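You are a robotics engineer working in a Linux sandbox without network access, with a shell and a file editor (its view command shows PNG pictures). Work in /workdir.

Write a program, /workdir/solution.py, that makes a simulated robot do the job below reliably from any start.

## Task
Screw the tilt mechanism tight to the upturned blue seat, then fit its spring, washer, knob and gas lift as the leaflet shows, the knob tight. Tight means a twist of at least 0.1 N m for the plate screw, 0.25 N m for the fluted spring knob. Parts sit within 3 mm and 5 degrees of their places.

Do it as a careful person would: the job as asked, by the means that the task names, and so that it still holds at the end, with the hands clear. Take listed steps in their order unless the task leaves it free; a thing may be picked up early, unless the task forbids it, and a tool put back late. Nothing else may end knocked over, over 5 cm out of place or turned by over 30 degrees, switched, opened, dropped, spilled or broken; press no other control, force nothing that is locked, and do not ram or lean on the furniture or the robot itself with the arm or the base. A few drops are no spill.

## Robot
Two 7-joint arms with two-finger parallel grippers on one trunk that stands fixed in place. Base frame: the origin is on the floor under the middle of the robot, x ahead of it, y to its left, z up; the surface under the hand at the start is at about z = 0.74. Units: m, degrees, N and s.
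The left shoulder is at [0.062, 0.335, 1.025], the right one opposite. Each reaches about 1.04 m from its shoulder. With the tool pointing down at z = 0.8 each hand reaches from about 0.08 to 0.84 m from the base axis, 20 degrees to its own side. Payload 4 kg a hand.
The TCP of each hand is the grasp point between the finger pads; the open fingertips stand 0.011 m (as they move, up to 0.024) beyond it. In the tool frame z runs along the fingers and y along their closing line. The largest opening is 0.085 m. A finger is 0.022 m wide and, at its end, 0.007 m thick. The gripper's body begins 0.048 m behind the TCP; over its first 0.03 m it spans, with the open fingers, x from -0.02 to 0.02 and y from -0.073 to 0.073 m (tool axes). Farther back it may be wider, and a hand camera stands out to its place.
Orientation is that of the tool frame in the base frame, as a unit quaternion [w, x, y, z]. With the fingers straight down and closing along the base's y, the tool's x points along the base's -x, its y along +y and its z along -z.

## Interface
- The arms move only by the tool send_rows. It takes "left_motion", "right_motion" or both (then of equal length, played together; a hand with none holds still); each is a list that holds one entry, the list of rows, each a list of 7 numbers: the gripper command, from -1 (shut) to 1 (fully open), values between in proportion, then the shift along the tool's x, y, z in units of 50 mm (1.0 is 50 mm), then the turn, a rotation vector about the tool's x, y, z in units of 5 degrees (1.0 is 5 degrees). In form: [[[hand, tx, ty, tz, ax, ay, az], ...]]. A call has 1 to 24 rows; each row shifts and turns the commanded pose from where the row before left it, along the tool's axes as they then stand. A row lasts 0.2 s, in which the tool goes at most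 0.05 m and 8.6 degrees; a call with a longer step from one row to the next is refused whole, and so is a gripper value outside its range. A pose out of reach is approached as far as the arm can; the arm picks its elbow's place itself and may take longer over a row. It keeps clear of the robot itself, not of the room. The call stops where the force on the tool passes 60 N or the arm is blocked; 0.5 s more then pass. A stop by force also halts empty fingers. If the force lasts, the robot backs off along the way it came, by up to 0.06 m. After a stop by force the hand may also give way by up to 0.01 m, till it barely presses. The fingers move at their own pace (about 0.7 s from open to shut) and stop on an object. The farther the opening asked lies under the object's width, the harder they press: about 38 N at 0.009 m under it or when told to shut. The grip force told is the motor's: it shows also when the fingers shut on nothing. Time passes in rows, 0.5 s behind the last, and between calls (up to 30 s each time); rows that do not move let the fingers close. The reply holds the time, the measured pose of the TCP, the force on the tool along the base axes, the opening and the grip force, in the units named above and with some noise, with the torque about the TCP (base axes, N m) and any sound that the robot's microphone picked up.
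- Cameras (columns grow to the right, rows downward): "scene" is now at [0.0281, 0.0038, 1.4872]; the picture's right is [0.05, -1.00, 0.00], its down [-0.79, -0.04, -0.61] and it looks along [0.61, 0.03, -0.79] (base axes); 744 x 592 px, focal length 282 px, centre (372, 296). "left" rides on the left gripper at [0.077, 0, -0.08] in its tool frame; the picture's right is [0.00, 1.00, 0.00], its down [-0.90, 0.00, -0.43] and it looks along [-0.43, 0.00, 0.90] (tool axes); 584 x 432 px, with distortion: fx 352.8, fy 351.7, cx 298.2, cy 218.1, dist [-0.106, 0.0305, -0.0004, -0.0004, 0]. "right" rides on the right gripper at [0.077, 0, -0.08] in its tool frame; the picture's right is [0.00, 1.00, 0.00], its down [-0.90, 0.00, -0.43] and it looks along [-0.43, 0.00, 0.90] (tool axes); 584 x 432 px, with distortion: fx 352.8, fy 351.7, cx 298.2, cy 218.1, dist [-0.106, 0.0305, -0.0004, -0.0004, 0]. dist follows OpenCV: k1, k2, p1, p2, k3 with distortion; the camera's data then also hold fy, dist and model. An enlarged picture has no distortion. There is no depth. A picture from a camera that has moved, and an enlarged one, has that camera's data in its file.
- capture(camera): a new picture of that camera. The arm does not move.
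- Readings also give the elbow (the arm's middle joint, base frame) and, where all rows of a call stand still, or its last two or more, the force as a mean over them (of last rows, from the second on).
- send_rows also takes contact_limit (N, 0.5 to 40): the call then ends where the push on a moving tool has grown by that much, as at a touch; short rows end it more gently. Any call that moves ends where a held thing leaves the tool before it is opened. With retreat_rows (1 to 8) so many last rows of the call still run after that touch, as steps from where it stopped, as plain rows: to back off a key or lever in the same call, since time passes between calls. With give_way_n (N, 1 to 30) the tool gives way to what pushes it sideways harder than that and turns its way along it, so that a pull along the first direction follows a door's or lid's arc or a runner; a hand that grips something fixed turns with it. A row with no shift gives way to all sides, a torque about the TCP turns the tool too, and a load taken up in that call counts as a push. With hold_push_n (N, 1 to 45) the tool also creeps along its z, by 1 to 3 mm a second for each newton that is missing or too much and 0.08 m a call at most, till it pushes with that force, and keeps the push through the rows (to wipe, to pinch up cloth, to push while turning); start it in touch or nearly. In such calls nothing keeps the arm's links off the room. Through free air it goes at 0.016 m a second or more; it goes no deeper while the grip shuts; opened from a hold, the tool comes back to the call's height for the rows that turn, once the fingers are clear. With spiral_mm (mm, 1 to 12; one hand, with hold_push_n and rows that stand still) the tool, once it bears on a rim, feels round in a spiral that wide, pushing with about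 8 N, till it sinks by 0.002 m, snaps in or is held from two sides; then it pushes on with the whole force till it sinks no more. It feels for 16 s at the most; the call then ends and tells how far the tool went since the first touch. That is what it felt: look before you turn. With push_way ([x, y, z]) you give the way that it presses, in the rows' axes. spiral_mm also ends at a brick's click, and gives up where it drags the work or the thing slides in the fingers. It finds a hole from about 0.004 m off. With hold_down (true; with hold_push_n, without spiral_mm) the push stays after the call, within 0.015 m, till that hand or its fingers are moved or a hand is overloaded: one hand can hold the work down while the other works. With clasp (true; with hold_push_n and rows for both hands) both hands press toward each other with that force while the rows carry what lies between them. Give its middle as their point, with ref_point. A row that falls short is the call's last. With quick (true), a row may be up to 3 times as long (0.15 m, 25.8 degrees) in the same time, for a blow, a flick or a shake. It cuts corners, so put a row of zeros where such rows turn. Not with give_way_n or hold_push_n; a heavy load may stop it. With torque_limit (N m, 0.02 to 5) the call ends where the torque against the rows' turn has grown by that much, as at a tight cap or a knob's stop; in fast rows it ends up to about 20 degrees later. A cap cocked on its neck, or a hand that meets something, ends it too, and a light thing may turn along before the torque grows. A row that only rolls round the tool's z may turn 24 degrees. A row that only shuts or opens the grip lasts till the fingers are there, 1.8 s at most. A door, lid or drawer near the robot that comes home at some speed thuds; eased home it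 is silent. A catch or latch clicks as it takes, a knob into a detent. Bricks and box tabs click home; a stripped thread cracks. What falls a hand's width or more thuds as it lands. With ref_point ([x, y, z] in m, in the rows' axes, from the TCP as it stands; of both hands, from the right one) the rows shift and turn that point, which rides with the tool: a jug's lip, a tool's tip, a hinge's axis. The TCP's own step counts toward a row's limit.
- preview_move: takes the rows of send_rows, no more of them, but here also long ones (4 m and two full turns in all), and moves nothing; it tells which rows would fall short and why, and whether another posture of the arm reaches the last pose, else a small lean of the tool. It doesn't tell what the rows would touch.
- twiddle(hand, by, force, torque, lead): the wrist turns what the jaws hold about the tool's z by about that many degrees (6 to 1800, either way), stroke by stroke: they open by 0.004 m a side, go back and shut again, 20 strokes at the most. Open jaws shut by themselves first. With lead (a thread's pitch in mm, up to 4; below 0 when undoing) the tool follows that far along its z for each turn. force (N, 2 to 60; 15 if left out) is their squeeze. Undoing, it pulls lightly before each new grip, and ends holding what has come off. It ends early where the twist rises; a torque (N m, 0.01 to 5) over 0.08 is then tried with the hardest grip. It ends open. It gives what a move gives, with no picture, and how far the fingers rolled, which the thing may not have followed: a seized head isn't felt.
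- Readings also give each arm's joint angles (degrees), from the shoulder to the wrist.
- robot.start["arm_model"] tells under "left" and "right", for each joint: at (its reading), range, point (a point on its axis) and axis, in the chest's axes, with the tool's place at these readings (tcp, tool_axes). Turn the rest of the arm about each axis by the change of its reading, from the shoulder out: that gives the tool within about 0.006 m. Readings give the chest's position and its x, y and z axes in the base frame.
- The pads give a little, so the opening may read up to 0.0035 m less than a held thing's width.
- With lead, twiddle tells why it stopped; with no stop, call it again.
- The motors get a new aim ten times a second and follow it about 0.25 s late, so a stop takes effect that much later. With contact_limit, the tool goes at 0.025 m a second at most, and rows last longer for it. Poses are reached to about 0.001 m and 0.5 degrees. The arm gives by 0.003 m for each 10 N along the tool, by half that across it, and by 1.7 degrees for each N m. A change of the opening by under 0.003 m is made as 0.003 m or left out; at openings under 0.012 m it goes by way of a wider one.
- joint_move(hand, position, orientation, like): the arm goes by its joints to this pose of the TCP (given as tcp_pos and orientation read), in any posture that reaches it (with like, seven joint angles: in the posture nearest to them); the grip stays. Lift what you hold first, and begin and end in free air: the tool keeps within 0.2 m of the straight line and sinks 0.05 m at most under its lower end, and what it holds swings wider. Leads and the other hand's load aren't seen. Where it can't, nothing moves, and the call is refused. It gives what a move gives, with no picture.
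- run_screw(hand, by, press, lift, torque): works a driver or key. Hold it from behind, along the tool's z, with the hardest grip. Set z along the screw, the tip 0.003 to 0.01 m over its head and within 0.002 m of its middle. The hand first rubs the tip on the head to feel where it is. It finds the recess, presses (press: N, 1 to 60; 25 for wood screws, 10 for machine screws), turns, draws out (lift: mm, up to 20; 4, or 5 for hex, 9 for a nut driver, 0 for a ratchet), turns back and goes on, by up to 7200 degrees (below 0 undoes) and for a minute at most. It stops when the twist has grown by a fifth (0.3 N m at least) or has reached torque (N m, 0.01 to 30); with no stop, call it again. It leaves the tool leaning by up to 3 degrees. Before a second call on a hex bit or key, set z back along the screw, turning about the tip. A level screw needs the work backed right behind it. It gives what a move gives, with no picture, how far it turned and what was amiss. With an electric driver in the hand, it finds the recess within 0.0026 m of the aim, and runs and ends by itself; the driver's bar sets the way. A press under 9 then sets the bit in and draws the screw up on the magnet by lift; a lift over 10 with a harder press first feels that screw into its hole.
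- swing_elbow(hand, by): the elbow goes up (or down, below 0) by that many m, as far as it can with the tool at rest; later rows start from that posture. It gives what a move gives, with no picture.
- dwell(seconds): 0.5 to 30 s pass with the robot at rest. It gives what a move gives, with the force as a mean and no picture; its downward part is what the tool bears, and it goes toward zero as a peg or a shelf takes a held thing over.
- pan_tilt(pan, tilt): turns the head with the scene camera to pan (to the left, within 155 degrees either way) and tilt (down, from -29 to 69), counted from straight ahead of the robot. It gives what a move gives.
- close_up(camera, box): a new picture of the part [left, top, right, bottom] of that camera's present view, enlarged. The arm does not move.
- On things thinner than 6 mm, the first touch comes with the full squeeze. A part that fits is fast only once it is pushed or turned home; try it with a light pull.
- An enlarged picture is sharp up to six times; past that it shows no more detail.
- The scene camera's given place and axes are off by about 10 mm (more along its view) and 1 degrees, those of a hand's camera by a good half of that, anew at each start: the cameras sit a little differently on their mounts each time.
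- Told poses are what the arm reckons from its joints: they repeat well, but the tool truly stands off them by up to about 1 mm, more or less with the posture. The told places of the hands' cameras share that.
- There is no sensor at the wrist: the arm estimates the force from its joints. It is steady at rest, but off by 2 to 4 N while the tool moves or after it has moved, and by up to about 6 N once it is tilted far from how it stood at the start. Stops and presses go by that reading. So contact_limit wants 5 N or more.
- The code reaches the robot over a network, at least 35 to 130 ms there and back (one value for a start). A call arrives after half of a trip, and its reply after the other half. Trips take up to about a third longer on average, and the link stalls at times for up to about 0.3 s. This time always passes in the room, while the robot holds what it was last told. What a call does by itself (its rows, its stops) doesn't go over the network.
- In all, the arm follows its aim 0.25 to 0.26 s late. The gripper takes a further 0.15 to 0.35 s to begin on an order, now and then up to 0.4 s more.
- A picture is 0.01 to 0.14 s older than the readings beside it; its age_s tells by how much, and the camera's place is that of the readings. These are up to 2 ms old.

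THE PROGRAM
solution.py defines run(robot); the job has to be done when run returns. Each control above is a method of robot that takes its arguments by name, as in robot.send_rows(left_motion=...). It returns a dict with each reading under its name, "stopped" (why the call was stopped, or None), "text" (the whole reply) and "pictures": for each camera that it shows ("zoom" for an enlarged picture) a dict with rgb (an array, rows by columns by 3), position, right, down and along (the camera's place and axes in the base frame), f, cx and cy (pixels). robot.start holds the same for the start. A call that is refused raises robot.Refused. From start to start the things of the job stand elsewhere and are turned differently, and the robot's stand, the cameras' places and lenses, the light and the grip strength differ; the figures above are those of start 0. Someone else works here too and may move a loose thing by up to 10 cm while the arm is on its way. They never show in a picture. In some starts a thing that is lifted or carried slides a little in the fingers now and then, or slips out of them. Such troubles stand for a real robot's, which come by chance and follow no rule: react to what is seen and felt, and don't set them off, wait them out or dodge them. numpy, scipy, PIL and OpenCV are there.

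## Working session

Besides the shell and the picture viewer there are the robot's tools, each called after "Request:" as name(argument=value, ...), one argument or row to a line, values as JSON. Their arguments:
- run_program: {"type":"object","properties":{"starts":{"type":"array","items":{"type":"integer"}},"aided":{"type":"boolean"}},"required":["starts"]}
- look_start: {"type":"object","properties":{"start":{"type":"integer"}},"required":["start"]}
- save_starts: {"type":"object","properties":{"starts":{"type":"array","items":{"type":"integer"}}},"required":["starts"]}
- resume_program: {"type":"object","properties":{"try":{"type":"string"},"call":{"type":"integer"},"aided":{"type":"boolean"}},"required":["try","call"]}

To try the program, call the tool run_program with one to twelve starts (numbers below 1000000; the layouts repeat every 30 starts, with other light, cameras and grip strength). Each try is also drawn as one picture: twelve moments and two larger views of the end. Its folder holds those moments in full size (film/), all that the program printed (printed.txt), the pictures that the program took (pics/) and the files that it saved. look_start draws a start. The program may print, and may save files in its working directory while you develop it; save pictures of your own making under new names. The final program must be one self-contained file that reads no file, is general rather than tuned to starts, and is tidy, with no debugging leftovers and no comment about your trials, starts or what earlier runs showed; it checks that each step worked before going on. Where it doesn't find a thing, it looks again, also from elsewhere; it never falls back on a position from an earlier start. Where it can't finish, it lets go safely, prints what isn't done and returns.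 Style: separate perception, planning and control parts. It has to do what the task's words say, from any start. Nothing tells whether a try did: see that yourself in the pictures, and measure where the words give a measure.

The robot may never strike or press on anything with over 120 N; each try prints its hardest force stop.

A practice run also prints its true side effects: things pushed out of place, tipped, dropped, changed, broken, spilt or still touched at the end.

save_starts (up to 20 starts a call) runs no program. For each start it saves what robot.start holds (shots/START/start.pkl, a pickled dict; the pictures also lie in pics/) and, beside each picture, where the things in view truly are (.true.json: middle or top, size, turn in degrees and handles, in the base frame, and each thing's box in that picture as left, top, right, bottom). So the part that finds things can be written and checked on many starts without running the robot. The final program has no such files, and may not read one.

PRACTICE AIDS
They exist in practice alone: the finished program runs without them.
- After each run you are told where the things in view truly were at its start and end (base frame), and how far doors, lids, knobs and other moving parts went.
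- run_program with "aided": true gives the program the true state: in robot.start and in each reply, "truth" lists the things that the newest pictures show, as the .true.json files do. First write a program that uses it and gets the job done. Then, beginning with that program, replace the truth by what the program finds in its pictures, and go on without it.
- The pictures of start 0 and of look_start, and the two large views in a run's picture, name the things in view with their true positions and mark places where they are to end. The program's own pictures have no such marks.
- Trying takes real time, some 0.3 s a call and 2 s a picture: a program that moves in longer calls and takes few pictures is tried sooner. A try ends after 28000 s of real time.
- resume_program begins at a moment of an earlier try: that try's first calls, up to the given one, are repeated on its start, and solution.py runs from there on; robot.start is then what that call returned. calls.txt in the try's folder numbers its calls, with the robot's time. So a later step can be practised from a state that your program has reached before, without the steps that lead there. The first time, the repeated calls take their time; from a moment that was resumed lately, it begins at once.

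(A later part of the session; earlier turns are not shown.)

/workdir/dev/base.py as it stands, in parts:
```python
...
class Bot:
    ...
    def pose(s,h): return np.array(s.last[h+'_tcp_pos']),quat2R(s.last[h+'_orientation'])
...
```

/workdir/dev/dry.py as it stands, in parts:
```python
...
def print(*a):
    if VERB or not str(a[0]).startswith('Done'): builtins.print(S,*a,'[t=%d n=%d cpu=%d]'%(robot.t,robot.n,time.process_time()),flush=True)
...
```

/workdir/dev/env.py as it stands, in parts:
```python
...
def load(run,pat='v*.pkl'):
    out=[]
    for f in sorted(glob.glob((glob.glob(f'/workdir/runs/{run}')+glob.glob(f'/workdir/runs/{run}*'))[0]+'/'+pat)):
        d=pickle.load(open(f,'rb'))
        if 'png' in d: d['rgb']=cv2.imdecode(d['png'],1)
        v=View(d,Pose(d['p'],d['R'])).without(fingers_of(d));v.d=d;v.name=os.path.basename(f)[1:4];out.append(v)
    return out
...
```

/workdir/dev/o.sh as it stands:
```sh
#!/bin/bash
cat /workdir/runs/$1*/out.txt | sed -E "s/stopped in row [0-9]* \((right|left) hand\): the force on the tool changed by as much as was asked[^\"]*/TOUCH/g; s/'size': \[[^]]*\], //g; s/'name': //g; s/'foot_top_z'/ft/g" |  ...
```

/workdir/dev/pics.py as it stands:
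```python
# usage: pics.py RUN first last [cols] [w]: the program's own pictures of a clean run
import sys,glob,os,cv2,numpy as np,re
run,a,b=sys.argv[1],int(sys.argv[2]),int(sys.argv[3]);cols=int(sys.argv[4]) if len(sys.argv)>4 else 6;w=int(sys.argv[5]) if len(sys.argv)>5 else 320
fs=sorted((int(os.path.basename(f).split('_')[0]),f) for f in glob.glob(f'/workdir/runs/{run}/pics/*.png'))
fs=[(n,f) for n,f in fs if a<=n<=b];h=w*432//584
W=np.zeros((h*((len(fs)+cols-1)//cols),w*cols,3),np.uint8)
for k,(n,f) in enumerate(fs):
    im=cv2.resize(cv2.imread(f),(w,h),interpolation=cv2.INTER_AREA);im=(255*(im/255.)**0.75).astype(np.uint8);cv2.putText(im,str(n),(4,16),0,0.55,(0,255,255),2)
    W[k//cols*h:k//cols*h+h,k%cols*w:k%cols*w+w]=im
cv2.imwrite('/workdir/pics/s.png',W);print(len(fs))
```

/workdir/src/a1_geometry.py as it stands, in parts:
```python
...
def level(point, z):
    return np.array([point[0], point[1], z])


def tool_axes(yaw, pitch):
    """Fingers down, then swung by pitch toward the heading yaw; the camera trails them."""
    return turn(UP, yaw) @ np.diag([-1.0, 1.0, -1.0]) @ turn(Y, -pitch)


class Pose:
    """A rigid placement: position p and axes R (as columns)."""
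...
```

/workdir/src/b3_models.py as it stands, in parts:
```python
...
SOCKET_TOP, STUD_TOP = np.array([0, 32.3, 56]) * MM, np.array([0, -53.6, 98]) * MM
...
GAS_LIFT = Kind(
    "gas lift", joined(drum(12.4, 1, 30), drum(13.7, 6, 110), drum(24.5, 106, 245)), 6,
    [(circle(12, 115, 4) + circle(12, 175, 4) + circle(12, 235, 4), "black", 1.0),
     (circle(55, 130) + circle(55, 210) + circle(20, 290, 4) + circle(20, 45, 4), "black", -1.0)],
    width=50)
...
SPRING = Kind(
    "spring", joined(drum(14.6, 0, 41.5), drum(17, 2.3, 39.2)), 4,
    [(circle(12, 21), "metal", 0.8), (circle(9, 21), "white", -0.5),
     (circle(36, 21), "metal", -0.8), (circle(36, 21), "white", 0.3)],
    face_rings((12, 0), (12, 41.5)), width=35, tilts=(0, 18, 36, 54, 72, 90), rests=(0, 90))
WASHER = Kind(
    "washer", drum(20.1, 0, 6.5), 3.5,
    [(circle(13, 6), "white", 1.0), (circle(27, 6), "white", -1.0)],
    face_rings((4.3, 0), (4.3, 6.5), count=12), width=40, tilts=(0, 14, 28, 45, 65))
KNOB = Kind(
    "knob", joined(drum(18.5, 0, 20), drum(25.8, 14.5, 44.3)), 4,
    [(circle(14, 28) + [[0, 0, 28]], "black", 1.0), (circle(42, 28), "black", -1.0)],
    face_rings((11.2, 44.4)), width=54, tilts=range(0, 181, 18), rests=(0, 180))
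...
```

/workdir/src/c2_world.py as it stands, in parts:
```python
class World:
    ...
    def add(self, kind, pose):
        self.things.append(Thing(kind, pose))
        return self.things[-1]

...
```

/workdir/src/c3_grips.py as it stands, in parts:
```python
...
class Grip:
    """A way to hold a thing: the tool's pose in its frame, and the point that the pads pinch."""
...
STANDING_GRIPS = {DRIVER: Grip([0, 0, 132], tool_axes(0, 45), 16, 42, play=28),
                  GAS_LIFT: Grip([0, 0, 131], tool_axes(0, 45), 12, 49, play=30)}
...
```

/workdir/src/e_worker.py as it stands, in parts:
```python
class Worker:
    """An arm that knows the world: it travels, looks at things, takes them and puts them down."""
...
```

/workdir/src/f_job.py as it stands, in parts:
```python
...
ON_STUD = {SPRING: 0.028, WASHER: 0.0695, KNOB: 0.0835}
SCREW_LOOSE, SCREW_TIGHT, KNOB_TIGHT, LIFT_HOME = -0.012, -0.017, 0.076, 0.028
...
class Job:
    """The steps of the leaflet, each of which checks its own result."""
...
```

```bash
cd /workdir && grep -H "slid gas\|sunk gas" runs/*/out.txt | sed 's/runs\///; s/\/out.txt//' | awk '{print}' | cut -c1-150 | tail -70; sed -n '/def glimpses/,/^$/p' src/c2_world.py
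```

```text
047_start50:1415  slid gas lift v175-175 foot [-0.2 5.2 -2.5] turn 4.0 q 0.64
047_start50:1432  slid gas lift v178-178 foot [0.1 -2.2 -1.6] turn 0.8 q 0.61
047_start50:1489  slid gas lift v183-183 foot [0.2 -2.0 -1.6] turn 0.9 q 0.61
047_start50:1543  slid gas lift v188-188 foot [0.2 3.8 -2.2] turn 3.4 q 0.60
047_start50:1655  slid gas lift v193-193 foot [0.2 5.2 -2.4] turn 3.9 q 0.62
047_start50:1674  slid gas lift v196-196 foot [-0.3 3.4 -2.3] turn 3.2 q 0.63
047_start50:1733  slid gas lift v201-201 foot [1.3 -13.0 0.5] turn 3.9 q 0.53
047_start50:1790  slid gas lift v206-206 foot [1.3 -12.5 0.7] turn 3.9 q 0.60
047_start50:1894  slid gas lift v211-211 foot [0.8 -12.7 0.7] turn 3.9 q 0.61
047_start50:1913  slid gas lift v214-214 foot [-0.0 3.3 -2.1] turn 3.2 q 0.59
047_start50:1972  slid gas lift v219-219 foot [0.2 -1.6 -1.5] turn 1.1 q 0.60
047_start50:2028  slid gas lift v224-224 foot [-0.3 7.4 -1.6] turn 4.1 q 0.65
047_start50:2134  slid gas lift v229-229 foot [0.2 -1.5 -1.5] turn 1.1 q 0.59
047_start50:2152  slid gas lift v232-232 foot [0.0 1.3 0.5] turn 0.2 q 0.63
047_start50:2206  slid gas lift v237-237 foot [-0.8 7.4 -1.5] turn 4.1 q 0.67
047_start50:2259  slid gas lift v242-242 foot [-1.0 7.9 -1.5] turn 4.3 q 0.68
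047_start50:2357  slid gas lift v247-247 foot [-0.8 7.6 -1.4] turn 4.2 q 0.68
047_start50:2374  slid gas lift v250-250 foot [-0.6 7.3 -1.4] turn 4.1 q 0.69
047_start50:2427  slid gas lift v255-255 foot [-0.2 0.5 0.0] turn 0.2 q 0.66
047_start50:2476  slid gas lift v260-260 foot [-0.8 8.2 -1.4] turn 4.4 q 0.67
047_start50:2558  slid gas lift v261-261 foot [-4.8 4.3 -1.8] turn 4.4 q 0.71
047_start52:1054  slid gas lift v137-137 foot [-1.8 3.2 -0.0] turn 0.5 q 0.60
047_start52:1061  slid gas lift v140-140 foot [0.5 -16.1 4.3] turn 8.1 q 0.69
047_start52:1076  slid gas lift v143-143 foot [0.1 -16.4 4.2] turn 8.1 q 0.68
048_start27:1312  sunk gas lift v282-282 foot [0.0 -0.0 -0.5] q 0.62 err [1.2 -0.5 -0.2] tilt 0/1
048_start27:1312  slid gas lift v282-282 foot [4.1 -3.3 -2.2] turn 0.6 q 0.60
048_start27:1319  sunk gas lift v285-285 foot [0.0 0.0 -2.5] q 0.58 err [-0.2 -1.4 0.4] tilt 0/0
048_start27:1319  slid gas lift v285-285 foot [-0.3 5.3 -4.1] turn 3.9 q 0.66
048_start43:1323  sunk gas lift v191-191 foot [0.0 0.0 0.0] q 0.63 err [1.3 -1.9 0.1] tilt 0/1
048_start43:1323  slid gas lift v191-191 foot [-0.6 -0.9 -1.4] turn 0.9 q 0.67
048_start43:1335  sunk gas lift v194-194 foot [-0.0 -0.0 -0.5] q 0.69 err [1.6 -0.1 0.2] tilt 0/1
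048_start43:1335  slid gas lift v194-194 foot [-1.1 -0.5 0.0] turn 0.4 q 0.68
048_start48:1008  sunk gas lift v154-154 foot [-0.0 0.0 -1.0] q 0.69 err [1.2 -1.0 -0.3] tilt 0/1
048_start48:1008  slid gas lift v154-154 foot [0.4 -1.5 -1.7] turn 0.3 q 0.65
048_start48:1015  sunk gas lift v157-157 foot [0.0 0.0 0.5] q 0.68 err [-0.3 -1.8 -0.4] tilt 0/1
048_start48:1015  slid gas lift v157-157 foot [0.2 -11.9 -0.1] turn 3.6 q 0.61
048_start50:1080  sunk gas lift v148-148 foot [-0.0 0.0 -1.0] q 0.61 err [1.1 -0.4 -0.2] tilt 0/0
048_start50:1080  slid gas lift v148-148 foot [-1.2 0.3 -1.8] turn 1.3 q 0.69
048_start50:1088  sunk gas lift v151-151 foot [0.0 0.0 -0.5] q 0.64 err [-0.1 -1.0 -0.5] tilt 0/0
048_start50:1088  slid gas lift v151-151 foot [0.6 -12.1 0.0] turn 3.7 q 0.64
048_start53:1117  sunk gas lift v166-166 foot [0.0 0.0 -0.5] q 0.69 err [2.0 -0.2 -0.3] tilt 0/0
048_start53:1117  slid gas lift v166-166 foot [-1.1 -0.2 -2.9] turn 2.0 q 0.66
048_start53:1124  sunk gas lift v169-169 foot [0.0 0.0 0.0] q 0.63 err [0.5 -1.4 -0.4] tilt 0/1
048_start53:1124  slid gas lift v169-169 foot [3.5 -11.3 -1.5] turn 3.3 q 0.61
048_start54:1318  sunk gas lift v222-222 foot [-0.0 0.0 1.0] q 0.66 err [0.6 -0.8 1.1] tilt 0/1
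048_start54:1318  slid gas lift v222-222 foot [-0.0 -1.3 -1.8] turn 1.5 q 0.68
048_start54:1326  sunk gas lift v225-225 foot [0.0 0.0 0.5] q 0.65 err [0.5 -2.5 2.7] tilt 0/1
048_start54:1326  slid gas lift v225-225 foot [-0.2 -2.2 -2.1] turn 0.9 q 0.72
048_start56:1380  sunk gas lift v188-188 foot [0.0 -0.0 -1.0] q 0.71 err [1.6 -1.7 -0.6] tilt 0/1
048_start56:1380  slid gas lift v188-188 foot [-0.6 -0.6 -2.1] turn 0.8 q 0.72
048_start56:1388  sunk gas lift v191-191 foot [0.0 0.0 0.0] q 0.62 err [-0.0 -2.1 -0.5] tilt 0/1
048_start56:1388  slid gas lift v191-191 foot [-0.3 -1.9 -0.1] turn 0.3 q 0.58
048_start57:1102  sunk gas lift v170-170 foot [0.0 0.0 0.0] q 0.52 err [1.0 -0.7 0.6] tilt 0/1
048_start57:1102  slid gas lift v170-170 foot [2.5 -3.2 -2.1] turn 0.2 q 0.60
048_start57:1109  sunk gas lift v173-173 foot [-0.0 -0.0 -0.5] q 0.61 err [-0.8 -1.2 -0.2] tilt 0/1
048_start57:1109  slid gas lift v173-173 foot [-0.7 -1.3 -1.6] turn 0.4 q 0.61
048_start57:1126  sunk gas lift v176-176 foot [0.0 0.0 0.5] q 0.60 err [-0.3 -0.4 0.3] tilt 0/1
048_start57:1126  slid gas lift v176-176 foot [-0.3 -2.8 -0.2] turn 0.5 q 0.57
048_start58:1516  sunk gas lift v204-204 foot [0.0 0.0 0.0] q 0.59 err [0.7 0.1 1.0] tilt 0/1
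048_start58:1516  slid gas lift v204-204 foot [15.8 -14.0 -0.2] turn 7.3 q 0.66
048_start58:1526  sunk gas lift v207-207 foot [-0.0 -0.0 -0.5] q 0.68 err [1.7 0.8 -0.4] tilt 0/1
048_start58:1526  slid gas lift v207-207 foot [-0.1 -1.0 -0.3] turn 0.4 q 0.69
048_start59:1169  sunk gas lift v180-180 foot [0.0 0.0 1.5] q 0.68 err [0.3 -1.7 2.1] tilt 0/1
048_start59:1169  slid gas lift v180-180 foot [-0.4 -0.5 1.2] turn 0.3 q 0.63
048_start59:1180  sunk gas lift v183-183 foot [0.0 0.0 0.0] q 0.66 err [0.2 -0.8 1.8] tilt 0/0
048_start59:1180  slid gas lift v183-183 foot [0.8 -1.3 -1.5] turn 0.8 q 0.65
048_start60:1053  sunk gas lift v162-162 foot [0.0 0.0 -1.0] q 0.69 err [0.9 -1.5 -0.8] tilt 0/0
048_start60:1053  slid gas lift v162-162 foot [-2.0 1.7 -0.8] turn 1.1 q 0.66
048_start60:1060  sunk gas lift v165-165 foot [0.0 0.0 0.0] q 0.58 err [0.1 -1.3 -1.0] tilt 0/0
048_start60:1060  slid gas lift v165-165 foot [0.2 0.5 0.2] turn 0.2 q 0.59
    def glimpses(self, obstacles, cloud, mount, carried, points, tool):
        """Two tool poses near the given one from which the points are seen past what is carried."""
        away = -unit(level(tool.R @ mount.p, 0))
        options = itertools.product((0, 0.015, 0.03, 0.045, 0.06, -0.02, -0.04, -0.06),
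                                    (0, 0.015, 0.03, 0.05),
                                    ((20, -20), (12, -12), (35, 5), (-35, -5), (32, -32),
                                     (46, -46), (75, 42), (-75, -42)))
        for back, up, sides in sorted(options, key=lambda o: abs(o[0]) + 1.2 * o[1]
                                      + MM * norm(np.subtract(o[2], (20, -20)))):
            poses = [tool.shifted(back * away + up * UP + side * MM * tool.R[:, 1]) for side in sides]
            if all(in_sight(pose @ mount, points) and self.strain(pose) < 1
                   and room(obstacles, cloud, pose) > 0.003
                   and not hidden(joined(obstacles, moved(carried, pose)), points, pose(mount.p)).any()
                   for pose in poses):
                return poses
        return []
```

```bash
cd /workdir && sed -n 95,227p src/c2_world.py; ls runs/049_start64 | head; cat runs/049_start64/printed.txt
```

```text
def between(poses, spacing, degrees):
    """Poses along straight moves through the given ones, those included."""
    yield poses[0]
    for a, b in zip(poses, poses[1:]):
        count = int((np.array(a.gap(b)) / (spacing, degrees)).max()) + 1
        yield from (a.toward(b, (k + 1) / count) for k in range(count))


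def twist(a, b):
    """The turn about the vertical that brings the axes of a nearest to those of b."""
    change = b.R @ a.R.T
    return bearing([change[0, 0] + change[1, 1], change[1, 0] - change[0, 1]])


def straightened(tool):
    """The same tool pose with the fingers straight down."""
    return Pose(tool.p, tool_axes(twist(Pose(R=tool_axes(0, 0)), tool), 0))


def sweep(points, a, b, degrees):
    """Poses along the points that go from a's axes to b's by that turn about the vertical."""
    lengths = np.r_[0, np.cumsum(norm(np.diff(points, axis=0)) + 1e-6)]
    corners = lengths / lengths[-1]
    shares = np.unique(np.r_[corners, np.linspace(0, 1, int(abs(degrees) / 40) + 2)].round(4))
    unturned = Pose(b.p, turn(UP, -degrees) @ b.R)
    return [Pose([np.interp(share, corners, coordinate) for coordinate in np.transpose(points)],
                 turn(UP, share * degrees) @ a.toward(unturned, share).R) for share in shares]


def routes(obstacles, cloud, start, goal):
    """Ways from start to goal that rise, cross as low as is clear and come down."""
    short = twist(start, goal)
    turns = [short] + [short - 360 * np.sign(short)] * int(abs(short) > 60)
    near = norm(start.p - goal.p) < 0.07 and abs(short) < 20
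    heights = min(start.p[2], goal.p[2]) + np.arange(0, 0.45, 0.02)
    for degrees, clearance in itertools.product(turns, [0.004] if near else [0.022, 0.009]):
        for z, back in itertools.product(heights, (None, 0.0, 0.035)):
            points = [level(pose.p, max(pose.p[2], z)) for pose in (start, goal)]
            if back is not None:
                x = min(start.p[0], goal.p[0]) - back
                points[1:1] = [np.array([x, *point[1:]]) for point in points]
            crossing = sweep(points, start, goal, degrees)
            if all(room(obstacles, cloud, pose) >= clearance for pose in between(crossing, 0.02, 8)):
                yield crossing + [goal]
                break


class Reach:
    """What one arm can do."""

    ENOUGH = 7.0

    def __init__(self, kinematics):
        self.kinematics = kinematics

    def strain(self, pose):
        """Nought where the arm reaches easily, 1 at the ends of its range."""
        stretch = self.kinematics.stretch(pose)
        return max((stretch - 0.62) / 0.1, (0.36 - stretch) / 0.1, 0.0)

    def follows(self, posture, poses):
        return self.kinematics.follow(posture, poses)[1][0] > self.ENOUGH

    def postures_for(self, poses, near=None):
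        """Unlike postures at the first pose from which the arm can go through all, best first."""
        if max(self.strain(pose) for pose in poses) > 1:
            return []
        postures = self.kinematics.postures(poses[0])
        postures = postures[self.kinematics.comfort(postures) > self.ENOUGH]
        if len(postures) == 0:
            return []
        comfort = self.kinematics.follow(postures, poses)[1]
        change = 0 if near is None else np.degrees(np.abs(postures - near).max(1))
        wrist_flipped = postures[:, 5] < 0
        chosen = []
        for k in np.argsort(change / 40 + 12 * wrist_flipped - np.minimum(comfort, 25)):
            if comfort[k] > self.ENOUGH and all(np.abs(postures[k] - q).max() > 1 for q in chosen):
                chosen.append(postures[k])
        return chosen[:4]

    def attains(self, pose, rise):
        """Whether the arm can come from high up to over the pose, and down to it."""
        return bool(self.postures_for([self.transit(pose), pose.shifted(rise * UP), pose]))

    def toward(self, point):
        return bearing(point - self.kinematics.shoulder)

    def transit(self, pose, height=1.11):
        """The same axes high over everything, where the arm may change its posture."""
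        wrist = self.kinematics.shoulder + 0.42 * heading(self.toward(pose.p))
        return Pose(level(wrist + self.kinematics.hand_length * pose.axis, height), pose.R)

    def halts(self, start, goal):
        """Tool poses, each with its posture, in small steps from one posture to another."""
        count = int(np.degrees(np.abs(goal - start).max()) / 28) + 1
        postures = np.linspace(start, goal, count + 1)[1:]
        return list(zip(map(Pose, *self.kinematics.forward(postures)[:2]), postures))

    def glimpses(self, obstacles, cloud, mount, carried, points, tool):
        """Two tool poses near the given one from which the points are seen past what is carried."""
        away = -unit(level(tool.R @ mount.p, 0))
        options = itertools.product((0, 0.015, 0.03, 0.045, 0.06, -0.02, -0.04, -0.06),
                                    (0, 0.015, 0.03, 0.05),
                                    ((20, -20), (12, -12), (35, 5), (-35, -5), (32, -32),
                                     (46, -46), (75, 42), (-75, -42)))
        for back, up, sides in sorted(options, key=lambda o: abs(o[0]) + 1.2 * o[1]
                                      + MM * norm(np.subtract(o[2], (20, -20)))):
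            poses = [tool.shifted(back * away + up * UP + side * MM * tool.R[:, 1]) for side in sides]
            if all(in_sight(pose @ mount, points) and self.strain(pose) < 1
                   and room(obstacles, cloud, pose) > 0.003
                   and not hidden(joined(obstacles, moved(carried, pose)), points, pose(mount.p)).any()
                   for pose in poses):
                return poses
        return []

    def stands(self, obstacles, screens, cloud, mount, point, size, least, offsets, pitches):
        """Tool poses from which the camera sees the point, at offsets (sideways, back) in m."""
        options = itertools.product(enumerate(pitches), (0, 30, -30, 60, -60, 100, -100, 180),
                                    (0.0, 0.03, 0.06, 0.1))
        for (_, pitch), yaw, more in sorted(
                options, key=lambda o: o[0][0] * 0.6 + abs(o[1]) / 50 + o[2] / 0.035):
            yaw += self.toward(point) + 180 * (pitches[0] < 0)
            axes = tool_axes(yaw, pitch)
            middle = Pose(point - axes @ mount(UP * (least + more)), axes)
            poses = [middle.shifted(side * axes[:, 1] + back * heading(yaw)) for side, back in offsets]
            eyes = [(pose @ mount).p for pose in poses]
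            if (max(self.strain(pose) for pose in poses) < 1
                    and all(room(obstacles, cloud, pose) > 0.012 for pose in between(poses, 0.03, 9))
                    and not any(hidden(screens, point[None] + size * unit(eye - point), eye)[0]
                                for eye in eyes)
                    and self.postures_for(poses)):
                return poses
        raise Failure("there is no place to look from")
calls.txt
film
film.png
pics
printed.txt
solution.py
Done: finding the parts.
Mishap: the left arm fell short by 8 mm.
While drawing back: the left arm fell short by 4 mm.
Done: putting the mechanism on the seat.
Done: finding the small parts.
Done: screwing the mechanism tight.
Done: fitting the spring.
Done: fitting the washer.
Done: fitting the knob.
Done: tightening the knob.
Mishap: the gas lift has not gone home.
Mishap: the left arm was stopped: stopped in row 16 (left hand): the arm was blocked; the commanded pose is now the measured one.
While drawing back: the left arm was stopped: stopped in row 3 (left hand): the arm was blocked; the commanded pose is now the measured one.
Mishap: the gas lift does not go back into its holder.
Mishap: the gas lift was not found.
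Mishap: the gas lift was not found.
Gave up: the gas lift was not found. Not done: fitting the gas lift.
```

```bash
cd /workdir && sed -n '1145,1200p' runs/049_start64/calls.txt | cut -c1-150; python3 dev/pics.py 049_start64 1150 1195 4 400
```

```text
1145 1543.6 s preview_move
1146 1545.0 s send_rows
1147 1545.1 s close_up
1148 1546.7 s send_rows
1149 1546.8 s close_up
1150 1554.0 s joint_move
1151 1554.1 s preview_move
1152 1555.3 s send_rows
1153 1556.3 s send_rows
1154 1556.4 s close_up
1155 1558.3 s send_rows
1156 1558.4 s close_up
1157 1558.6 s preview_move
1158 1558.7 s preview_move
1159 1560.7 s send_rows
1160 1561.7 s send_rows
1161 1561.8 s close_up
1162 1563.4 s send_rows
1163 1563.5 s close_up
1164 1565.1 s send_rows
1165 1565.2 s close_up
1166 1567.8 s send_rows
1167 1568.0 s preview_move
1168 1568.1 s preview_move
1169 1573.5 s send_rows
1170 1574.5 s send_rows
1171 1575.5 s send_rows
1172 1575.6 s close_up
1173 1576.4 s send_rows
1174 1577.4 s send_rows
1175 1578.4 s send_rows
1176 1579.4 s send_rows
1177 1580.4 s send_rows
1178 1581.8 s send_rows
1179 1583.3 s send_rows
1180 1584.5 s send_rows
1181 1585.0 s preview_move
1182 1586.2 s send_rows
1183 1589.3 s send_rows
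1184 1593.3 s joint_move
1185 1593.4 s preview_move
1186 1597.7 s send_rows
1187 1598.9 s send_rows
1188 1600.6 s send_rows
1189 1601.7 s send_rows
1190 1603.0 s send_rows
1191 1604.2 s send_rows
1192 1605.6 s send_rows
1193 1605.8 s preview_move
1194 1606.7 s send_rows
1195 1611.9 s send_rows
1196 1612.9 s send_rows
1197 1613.0 s preview_move
1198 1613.1 s preview_move
1199 1615.0 s send_rows
1200 1615.1 s close_up
5
```

View /workdir/pics/s.png

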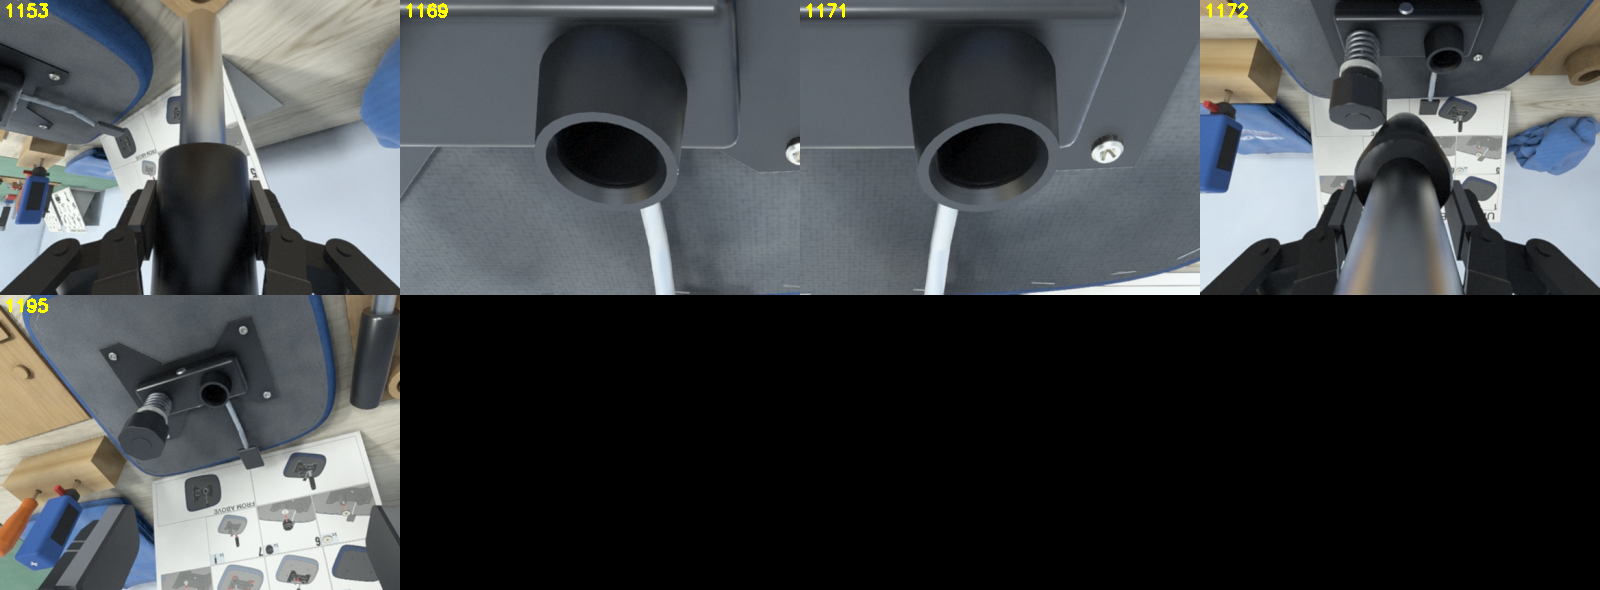

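```bash
cd /workdir && cat dev/dry.py | head -80; cat dev/dryall.sh; cat dev/sub.py; grep -h " held electric\| slid electric" runs/04[678]*/out.txt | grep -o "\(held\|slid\) electric.* q [0-9.]*" | awk '{print $1, substr($NF,1,3)}' | sort | uniq -c
```

```text
# kinematic dry run: usage dry.py start [-v]
import os;os.environ['OMP_NUM_THREADS']=os.environ['OPENBLAS_NUM_THREADS']='1'
import pickle,sys,glob,json,time,traceback,builtins
for _f in sorted(glob.glob('/workdir/src/[a-z]*.py')): exec(compile(open(_f).read(),_f,'exec'))
cv2.setNumThreads(1);np.set_printoptions(precision=3,suppress=True,linewidth=170)
S=int(sys.argv[1]);VERB='-v' in sys.argv;REAL='-r' in sys.argv
ST=pickle.load(open(f'/workdir/shots/{S}/start.pkl','rb'))
def layout(s):
    f=f'/workdir/dev/lay_{s}.pkl'
    if os.path.exists(f): return pickle.load(open(f,'rb'))
    T={}
    if os.path.exists(f'/workdir/runs/022_start{s}'): T=pickle.load(open(f'/workdir/runs/022_start{s}/truth.pkl','rb'))
    else:
        J=json.load(open(f'/workdir/shots/{s}/pics/000_scene.true.json'));J=J if isinstance(J,list) else J['things']
        for t in J: T.setdefault(t['name'],[]).append(t)
    seat=np.array(T['blue task seat'][0]['centre'])
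    def g(n,off,z,d):
        if n not in T: return Pose(level(seat+[*d,0],z))
        t=T[n][0];R=turn(UP,wrap(t['yaw']+90));return Pose(level(np.array(t['centre'])+R@np.array(off),z),R)
    L=[(SEAT,g('blue task seat',[0,0,0],.795,0)),(MECHANISM,g('small tilt mechanism',[-.04,0,0],.749,(-.08,.333))),(GAS_LIFT,g('short gas lift',[0,0,0],.749,(.105,.28))),(PARTS_BOARD,g('knob board',[0,0,0],.749,(-.07,-.325))),(DRIVER,g('electric cross screwdriver',[0,0,0],.746,(.109,-.282)))]
    w=World()
    for k,p in L: w.add(k,p)
    K={k.name:k for k in(SCREW,SPRING,WASHER,KNOB)}
    if os.path.exists(f'/workdir/dev/cache_{s}.pkl'): L+=[(K[n],Pose(p,R)) for n,p,R in pickle.load(open(f'/workdir/dev/cache_{s}.pkl','rb'))]
    else:
        rng=np.random.default_rng(s)
        for kind,name in((KNOB,'fluted spring knob'),(SPRING,'tilt spring'),(WASHER,'spring washer'),(SCREW,'plate screw')):
            for t in T.get(name,[]):
                P=[leaning(kind,np.array(t['centre']),turn(UP,a)@turn(Y,t['tilt'])@UP) for a in rng.uniform(0,360,60)]
                d=np.array([distance(w.obstacles(),p(kind.skin)).min() for p in P])
                p=P[int(np.argmax(np.minimum(d,-0.0005)))];L.append((kind,p));w.add(kind,p)
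    L=[(k.name,p.p,p.R) for k,p in L];pickle.dump(L,open(f,'wb'));return L
KINDS={k.name:k for k in list(globals().values())[::-1] if isinstance(k,Kind)}
TRUE=[Thing(KINDS[n],Pose(p,R)) for n,p,R in layout(S)]
def nearest_true(kind,p): return min([t for t in TRUE if t.kind is kind],key=lambda t:norm(t.middle-p))
class Fake:
    class Refused(Exception): pass
    def __init__(s):
        s.start={k:v for k,v in ST.items()};s.t=0;s.n=0;s.pics=0;s.jm=0
        ch=Pose(ST['chest position'],np.array(ST['chest axes']).T)
        s.K={h:Kinematics(ST['arm_model'][h],ch) for h in('left','right')};s.q={h:np.radians(ST[h+'_joint angles'])[None] for h in s.K}
        s.op={h:0.085 for h in s.K};s.hold={h:None for h in s.K};s.torque=0;s.strokes=0
        s.pose={h:Pose(*[x[0] for x in s.K[h].forward(s.q[h])[:2]]) for h in s.K}
    def reply(s,stopped=None,text=''):
        s.n+=1;o=dict(ST,stopped=stopped,text=text,time_s=s.t)
        for h,p in s.pose.items():
            o.update({h+'_tcp_pos':p.p.tolist(),h+'_orientation':np.roll(Rotation.from_matrix(p.R).as_quat(),1).tolist(),h+'_opening':s.op[h],h+'_joint angles':np.degrees(s.q[h][0]).tolist(),h+'_wrist_torque':[0,0,s.torque],h+'_contact_force':[0,0,0]})
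        return o
    def steps(s,k):
        h='left' if 'left_motion' in k else 'right';rows=k[h+'_motion'][0];assert 0<len(rows)<=24
        return h,rows,[Pose(np.array(r[1:4])*.05,spin(np.radians(np.array(r[4:])*5))) for r in rows]
    def follow(s,h,q,P):
        K=s.K[h]
        for pose in list(between(P,.03,6))[1:]:
            for it in range(25):
                near=np.minimum(q-K.low,K.high-q)[0];q,e=K.step(q,pose.p,pose.R[None],freedom=np.where(near<.05,.02,1)*(JOINT_FREEDOM if it<3 else 1));q=np.clip(q,K.low,K.high)
                if e[0]<3e-4: break
            if e[0]>3e-3: return q,False
        return q,True
    def preview_move(s,**k):
        h,rows,st=s.steps(k);P=[s.pose[h]];s.n+=1
        for x in st: P.append(P[-1]@x)
        return dict(text='ok' if s.follow(h,s.q[h],P)[1] else 'would fall short')
    def send_rows(s,**k):
        h,rows,st=s.steps(k);s.t+=0.5;stopped=None
        for r,x in zip(rows,st):
            assert norm(x.p)<=0.0501 and np.degrees(norm(rotvec(x.R)))<=8.6 or norm(x.p)<1e-4,('row too long',r)
            if 'torque_limit' in k and s.torque: break
            s.t+=0.2;want=(r[0]+1)/2*.085;H=s.hold[h]
            if H and want>H[2]+.001:
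                if H[0].kind is KNOB and H[0].pose.p[2]>.86: s.torque=0
                s.hold[h]=H=None
            if not H and want<s.op[h]-.002:
                t=min(TRUE[1:3]+TRUE[4:],key=lambda t:distance(t.shape,s.pose[h](np.array([[a,0,b] for a in(-.008,0,.008) for b in(0,.01,.018)]))).min())
                loc=s.pose[h].inverse()(t.pose(skin(t.kind.shape,.002 if t.kind.radius<.05 else .005)));pr=pad_rear(max(want,t.kind.width))
                loc=loc[(np.abs(loc[:,0])<.011)&(loc[:,2]>pr)&(loc[:,2]<pr+PAD_LENGTH)&(np.abs(loc[:,1])<s.op[h]/2+.001)]
                if len(loc):
                    wd=0.058 if t.kind is MECHANISM and want>.035 else np.ptp(loc[:,1])
                    if wd>want: s.hold[h]=H=(t,s.pose[h].inverse()@t.pose,wd)
                    if t.kind is KNOB and t.pose.p[2]>.86: s.strokes+=1;s.torque=1.0*(s.strokes>3)
#!/bin/bash
cd /workdir; rm -f /tmp/dry/*; L=${@:-0 1 2 3 4 5 6 7 8 9 10 11 12 13 15 16 17 18 19 20 21 22 23 24 25 26 27 28 29}
echo $L | tr ' ' '\n' | xargs -P2 -I{} sh -c 'timeout 200 python3 dev/dry.py {} -v > /tmp/dry/{}.txt 2>&1'
cd /tmp/dry; for f in $(ls | sort -n); do grep -v "Done\|plan \|^  File\|^    [a-z~^]" $f | cut -c1-150 | awk '!s[substr($0,1,40)]++' | head -4; done
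def sub(f,a,b,n=1):
    f='/workdir/'+f
    s=open(f).read(); assert s.count(a)>=1,(f,a); open(f,'w').write(s.replace(a,b) if n==0 else s.replace(a,b,n))
def between(f,a,b,new):
    f='/workdir/'+f;s=open(f).read();i=s.index(a);j=s.index(b,i) if b else len(s);open(f,'w').write(s[:i]+new+s[j:])
      5 held 0.4
     15 held 0.5
     88 held 0.6
     36 held 0.7
      1 slid 0.3
      2 slid 0.4
     11 slid 0.5
    100 slid 0.6
     30 slid 0.7
```

```bash
cd /workdir && for d in runs/048_start*; do echo $d $(grep "Done: tightening" $d/out.txt | cut -d' ' -f1) $(grep "Done: fitting the gas" $d/out.txt | cut -d' ' -f1) $(grep '  insert' $d/out.txt | tail -1); done; sed -n 60,100p src/b1_view.py; grep -n "def in_sight" -A8 src/*.py
```

```text
runs/048_start27 1286 1341 1328 insert True taps 2 -7.4 -28.4 foot-mouth [0.7 -0.0 -28.4]
runs/048_start43 1302 1356 1342 insert True taps 2 -7.1 -28.8 foot-mouth [-0.8 0.6 -28.8]
runs/048_start48 981 1038 1025 insert True taps 2 -7.8 -29.1 foot-mouth [0.4 -0.4 -29.1]
runs/048_start50 1052 1112 1097 insert True taps 2 -7.2 -29.3 foot-mouth [0.0 0.2 -29.3]
runs/048_start53 1093 1148 1134 insert True taps 2 -7.9 -28.8 foot-mouth [0.2 0.4 -28.8]
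runs/048_start54 1295 1349 1335 insert True taps 2 -7.5 -28.0 foot-mouth [0.5 -0.4 -28.0]
runs/048_start55 1353 insert True taps 1 -7.3 foot-mouth [0.3 -0.7 -7.3]
runs/048_start56 1352 1412 1399 insert True taps 2 -6.7 -29.2 foot-mouth [1.1 -0.2 -29.2]
runs/048_start57 1075 1152 1137 insert True taps 2 -7.4 -28.6 foot-mouth [1.5 -0.4 -28.6]
runs/048_start58 1495 1551 1537 insert True taps 2 -6.7 -28.3 foot-mouth [-0.9 1.1 -28.3]
runs/048_start59 1147 1204 1191 insert True taps 2 -8.0 -28.5 foot-mouth [-0.5 0.2 -28.5]
runs/048_start60 1029 1083 1069 insert True taps 2 -9.0 -28.9 foot-mouth [0.1 0.0 -28.9]
        return self.centre + self.f * local[..., :2] / np.maximum(local[..., 2:], 1e-3)

    def inside(self, uv):
        return sample(self.free, uv) > 0

    def shows(self, points):
        return self.inside(self.project(points))

    def middle_of(self, points):
        """The middle of those of the points that are in view, or else of all."""
        shown = self.shows(points)
        chosen = points[shown | ~shown.any()]
        return chosen.sum(0) / max(len(chosen), 1)

    def pixels(self, length, point):
        """How many pixels a length spans at the point."""
        return self.f * length / max((np.asarray(point) - self.eye) @ self.pose.axis, 0.02)

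    def slopes(self, blur):
        """The change of log colour across a step of that blur: rows, columns, colour by way."""
        blur = max(0.7, round(blur * 2) / 2)
        if blur not in self._slopes:
            soft = cv2.GaussianBlur(self.tone, (0, 0), blur)
            self._slopes[blur] = [cv2.Sobel(soft, cv2.CV_32F, dx, 1 - dx) * (blur * 2.5 / 8)
                                  for dx in (1, 0)]
        return self._slopes[blur]

    def contrast(self, uv, normal, signed, blur):
        """The step in log colour along the normals; signed ones count only dark to light."""
        gx, gy = self.slopes(blur)
        step = sample(gx, uv) * normal[..., :1] + sample(gy, uv) * normal[..., 1:]
        return np.where(signed, np.maximum(step[..., 0], 0), norm(step)) * self.inside(uv)

    def weave(self, points):
        """The faint variations of brightness, as of cloth, at the points; nought out of view."""
        grain = self.pixels(0.3 * MM, points.reshape(-1, 3).mean(0))
        fine, coarse = (cv2.GaussianBlur(self.tone[..., 0], (0, 0), k * grain) for k in (1, 3))
        uv = self.project(points)
        return sample(np.clip(fine - coarse, -0.02, 0.02), uv) * self.inside(uv)

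    def feature(self, name, point):
src/c2_world.py:89:def in_sight(camera, points):
src/c2_world.py-90-    """Whether the points lie well within a hand camera's picture."""
src/c2_world.py-91-    local = camera.inverse()(points)
src/c2_world.py-92-    return (np.abs(local[:, :2]) < local[:, 2:] * [0.68, 0.5]).all()
src/c2_world.py-93-
src/c2_world.py-94-
src/c2_world.py-95-def between(poses, spacing, degrees):
src/c2_world.py-96-    """Poses along straight moves through the given ones, those included."""
src/c2_world.py-97-    yield poses[0]
```

```bash
cd /workdir && sed -n 80,140p dev/dry.py | cut -c1-260; cat dev/dry_stubs.py | cut -c1-220
```

```text
                    if t.kind is KNOB and t.pose.p[2]>.86: s.strokes+=1;s.torque=1.0*(s.strokes>3)
            s.op[h]=H[2] if H else want
            new=s.pose[h]@x;q,c=s.follow(h,s.q[h],[s.pose[h],new])
            if not c: builtins.print('  !! short',h,new.p,np.degrees(q));break
            if H and 'contact_limit' in k and new.p[2]<s.pose[h].p[2]-1e-4:
                t=H[0];p=new@H[1];w=World();w.things=[u for u in TRUE if u is not t];m=TRUE[1].pose;rest=None
                low=p(t.kind.skin);low=low[low[:,2].argmin()]
                rest={MECHANISM:height_at(TRUE[0].shape,p.p)+.0003,DRIVER:.746 if p.p[1]<TRUE[0].pose.p[1]-.2 else .80,GAS_LIFT:.823}.get(t.kind)
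                if rest is None: rest=.795+ON_STUD[t.kind] if t.kind in ON_STUD and norm((p.p-m(STUD_TOP))[:2])<.004 else .783 if t.kind is SCREW and norm((m(HOLES)-p.p)[:,:2]).min()<.003 else w.ground(low)
                if low[2]<rest: new=new.shifted((rest-low[2])*UP);stopped='touch'
            s.q[h],s.pose[h]=q,new
            if H: H[0].pose=new@H[1]
            if stopped: break
        if 'hold_push_n' in k and H and H[0].kind is DRIVER: nearest_true(SCREW,H[0].pose.p).tight=1
        if 'torque_limit' in k and s.torque: stopped='torque'
        return s.reply(stopped,'heard: click' if 'hold_push_n' in k else '')
    def joint_move(s,hand,position,orientation,like):
        s.q[hand]=np.radians(like)[None];s.pose[hand]=Pose(position,Rotation.from_quat(np.roll(orientation,-1)).as_matrix());s.t+=5;s.jm+=1
        if s.hold[hand]: s.hold[hand][0].pose=s.pose[hand]@s.hold[hand][1];s.ljm=getattr(s,'ljm',0)+(s.hold[hand][0].kind in LOOSE_PARTS)
        return s.reply()
    def dwell(s,seconds): s.t+=seconds;return s.reply()
    def pic(s,camera):
        if camera=='scene': return ST['pictures']['scene']
        c=s.pose[camera]@MOUNT
        return dict(rgb=NOISE,position=c.p,right=c.R[:,0],down=c.R[:,1],along=c.R[:,2],f=352.*NOISE.shape[1]/584,cx=NOISE.shape[1]/2,cy=NOISE.shape[0]/2)
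    def capture(s,camera): s.pics+=1;return dict(s.reply(),pictures={camera:s.pic(camera)})
    def close_up(s,camera,box): s.pics+=1;s.n+=1;return dict(pictures={'zoom':s.pic(camera)},text='')
NOISE=np.random.default_rng(0).integers(60,90,(432,584,3) if REAL else (22,30,3)).astype(np.uint8)
G=globals();robot=Fake()
def stub(name,f):
    real=G[name]
    def g(*a,**k):
        if REAL: real(*a,**k)
        return f(*a,**k)
    G[name]=g
exec(open('/workdir/dev/dry_stubs.py').read())
def print(*a):
    if VERB or not str(a[0]).startswith('Done'): builtins.print(S,*a,'[t=%d n=%d cpu=%d]'%(robot.t,robot.n,time.process_time()),flush=True)
_pf=plan_fitting
def plan_fitting(*a):
    r=_pf(*a)
    if VERB: print('  plan',r[0].side,r[0].thing.kind.name,round(r[0].thing.pose.tilt),r[1],round(r[0].cost,1),'w',round(r[0].grip.width*1000))
    return r
if '-p' in sys.argv:
    import cProfile,pstats;cProfile.run('run(robot)','/tmp/prof');pstats.Stats('/tmp/prof').sort_stats('cumtime').print_stats(32)
else: run(robot)
print('END pics',robot.pics,'joint moves',robot.jm,'loaded',getattr(robot,'ljm',0))
Arm.calibrate=lambda s:True
def _round(V,k,m,*a,**kw):
    t=nearest_true(k,m);return Pose(t.pose.p,t.pose.R),0.8*(norm(t.middle-m)<.02)
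def _likely(V,k,places,rot,count=1,apart=3):
    c=places.mean((0,1));h=np.ptp(places.reshape(-1,3),axis=0)/2
    return [(Pose(t.middle-k.middle,t.pose.R) if k in LOOSE_PARTS and 0 else Pose(t.middle-k.middle) if k in LOOSE_PARTS else Pose(t.pose.p,t.pose.R),0.9) for t in TRUE if t.kind is k and (k not in LOOSE_PARTS or (np.abs
def _near(V,o,p,*a):
    if o is head_edges:
        t=nearest_true(SCREW,p.p);return Pose(level(t.pose.p,.778 if getattr(t,'tight',0) else .783)),0.7*(norm(t.pose.p-p.p)<.01)
    return p,0.7
stub('find_level',lambda V,k,g,*a,**kw:(nearest_true(k,g.p).pose.shifted(0),0.8));stub('find_round',_round);stub('likely_poses',_likely)
stub('find_near',_near);stub('find_held',lambda v,k,p,pv:(p,0.6))
stub('find_flat',lambda V,g,o,*a:(nearest_true(SEAT if o is insert_edges else MECHANISM,g.p).pose.shifted(0),0.8))
_tr=Worker.travel
def _travel(s,goal,then=()):
    try: return _tr(s,goal,then)
    except Failure as e:
        if VERB:
            f=sys._getframe(1);builtins.print('   travel failed in',f.f_code.co_name,f.f_back.f_code.co_name,e,'from',s.arm.pose.p,s.arm.pose.axis,np.degrees(s.arm.posture).round(),'to',goal.p,goal.axis,'strain',[round(s
        if '-x' in sys.argv: sys.exit()
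        raise
Worker.travel=_travel
G['find_weave']=lambda *a:TRUE[0].pose.shifted(0)
_gl=Worker.glimpse
def _glimpse(s,*a):
    r=_gl(s,*a)
    if not r: builtins.print(S,'no glimpse for',s.load.kind.name)
    return r
Worker.glimpse=_glimpse
_wi=Worker.wind
def _wind(s,*a):
    r=_wi(s,*a)
    if VERB and not r: builtins.print(S,'wind',r,robot.strokes,[t.pose.p for t in TRUE if t.kind in (KNOB,WASHER,SPRING)],s.world.all(KNOB)[0].pose.p)
    return r
Worker.wind=_wind
G['find_sunk']=lambda v,k,p:(p,0.6)
G['find_slid']=lambda v,k,p,pv:(p,0.3)
G['find_bit']=lambda v,p,pv:(p,1)
if os.environ.get('SW'):
    _st=Job.screw_stands;DONE=[0]
    def _stands(j,i):
        if not DONE[0]:
            DONE[0]=1;m=TRUE[1];m.pose=m.pose.turned(turn(UP,float(os.environ['SW'])),m.pose(HOLES[i]));j.mechanism.sure=False
        return _st(j,i)
    Job.screw_stands=_stands
    _ps=Job.place_screw
    def _place(j,i):
        if len(j.screws)>=1 and j.mechanism.fitted and DONE[0]: builtins.print(S,'recovered',robot.n);os._exit(0)
        return _ps(j,i)
    Job.place_screw=_place
```

```bash
cd /workdir && cat >> dev/dry_stubs.py <<'EOF'
if os.environ.get('LIFT_H'):
    STANDING_GRIPS[GAS_LIFT]=Grip([0,0,float(os.environ['LIFT_H'])],tool_axes(0,45),12,49,play=30)
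    _steps=Job.steps
    def _stack(j):
        for k,z in((SPRING,ON_STUD[SPRING]),(WASHER,ON_STUD[WASHER]),(KNOB,KNOB_TIGHT)):
            j.world.add(k,Pose(j.mechanism.pose(level(STUD_TOP,z)))).fitted=True
    def _st2(j):
        S_=_steps(j);return S_[:2]+[('stack',lambda:_stack(j))]+S_[-1:]
    Job.steps=_st2
    _g2=Worker._shoot
    def _shoot(s,poses,shots):
        if s.load and s.load.kind is GAS_LIFT and len(poses): builtins.print(S,'glimpse from',[((p@s.held).p-shots[0][0]).round(3).tolist() for p in poses])
        return _g2(s,poses,shots)
    Worker._shoot=_shoot
EOF
time (for s in 0 1 2 3 4 5 6 7 8 9 10 11 12 13 15 16 17 18 19 20 21 22 23 24 25 26 27 28 29; do echo $s; done | xargs -P2 -I{} sh -c 'LIFT_H=170 timeout 200 python3 dev/dry.py {} 2>&1 | cut -c1-150')
```

```text
0 no glimpse for gas lift
0 END pics 26 joint moves 2 loaded 0 [t=163 n=140 cpu=4]
1 no glimpse for gas lift
1 END pics 26 joint moves 2 loaded 0 [t=160 n=137 cpu=4]
2 no glimpse for gas lift
2 END pics 26 joint moves 2 loaded 0 [t=159 n=138 cpu=4]
3 no glimpse for gas lift
3 END pics 26 joint moves 3 loaded 0 [t=169 n=143 cpu=5]
4 no glimpse for gas lift
4 END pics 26 joint moves 3 loaded 0 [t=166 n=141 cpu=5]
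5 no glimpse for gas lift
5 END pics 26 joint moves 3 loaded 0 [t=170 n=143 cpu=5]
7 no glimpse for gas lift
7 END pics 26 joint moves 2 loaded 0 [t=163 n=140 cpu=4]
6 no glimpse for gas lift
6 END pics 26 joint moves 3 loaded 0 [t=166 n=143 cpu=4]
8 no glimpse for gas lift
8 END pics 26 joint moves 3 loaded 0 [t=167 n=143 cpu=4]
9 no glimpse for gas lift
9 END pics 26 joint moves 2 loaded 0 [t=161 n=140 cpu=4]
11 no glimpse for gas lift
11 END pics 26 joint moves 2 loaded 0 [t=160 n=140 cpu=3]
10 no glimpse for gas lift
10 END pics 26 joint moves 3 loaded 0 [t=166 n=143 cpu=4]
12 no glimpse for gas lift
12 END pics 26 joint moves 3 loaded 0 [t=167 n=141 cpu=4]
13 no glimpse for gas lift
13 END pics 26 joint moves 3 loaded 0 [t=166 n=143 cpu=4]
15 no glimpse for gas lift
15 END pics 26 joint moves 2 loaded 0 [t=157 n=138 cpu=4]
16 no glimpse for gas lift
16 END pics 26 joint moves 3 loaded 0 [t=163 n=140 cpu=4]
17 no glimpse for gas lift
17 END pics 26 joint moves 2 loaded 0 [t=163 n=140 cpu=3]
18 no glimpse for gas lift
18 END pics 26 joint moves 2 loaded 0 [t=159 n=138 cpu=4]
19 no glimpse for gas lift
19 END pics 26 joint moves 5 loaded 0 [t=165 n=140 cpu=3]
20 no glimpse for gas lift
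20 END pics 26 joint moves 2 loaded 0 [t=161 n=138 cpu=3]
21 no glimpse for gas lift
21 END pics 26 joint moves 2 loaded 0 [t=159 n=140 cpu=4]
22 no glimpse for gas lift
22 END pics 26 joint moves 3 loaded 0 [t=169 n=143 cpu=4]
23 no glimpse for gas lift
23 END pics 26 joint moves 3 loaded 0 [t=161 n=140 cpu=4]
24 no glimpse for gas lift
24 END pics 26 joint moves 3 loaded 0 [t=159 n=138 cpu=3]
26 no glimpse for gas lift
26 END pics 26 joint moves 4 loaded 0 [t=166 n=141 cpu=3]
25 no glimpse for gas lift
25 END pics 26 joint moves 3 loaded 0 [t=170 n=143 cpu=4]
27 no glimpse for gas lift
27 END pics 26 joint moves 2 loaded 0 [t=160 n=137 cpu=3]
28 no glimpse for gas lift
28 END pics 26 joint moves 3 loaded 0 [t=166 n=141 cpu=4]
29 no glimpse for gas lift
29 END pics 26 joint moves 2 loaded 0 [t=157 n=138 cpu=4]
real	1m7.264s
user	2m8.181s
sys	0m1.472s
```

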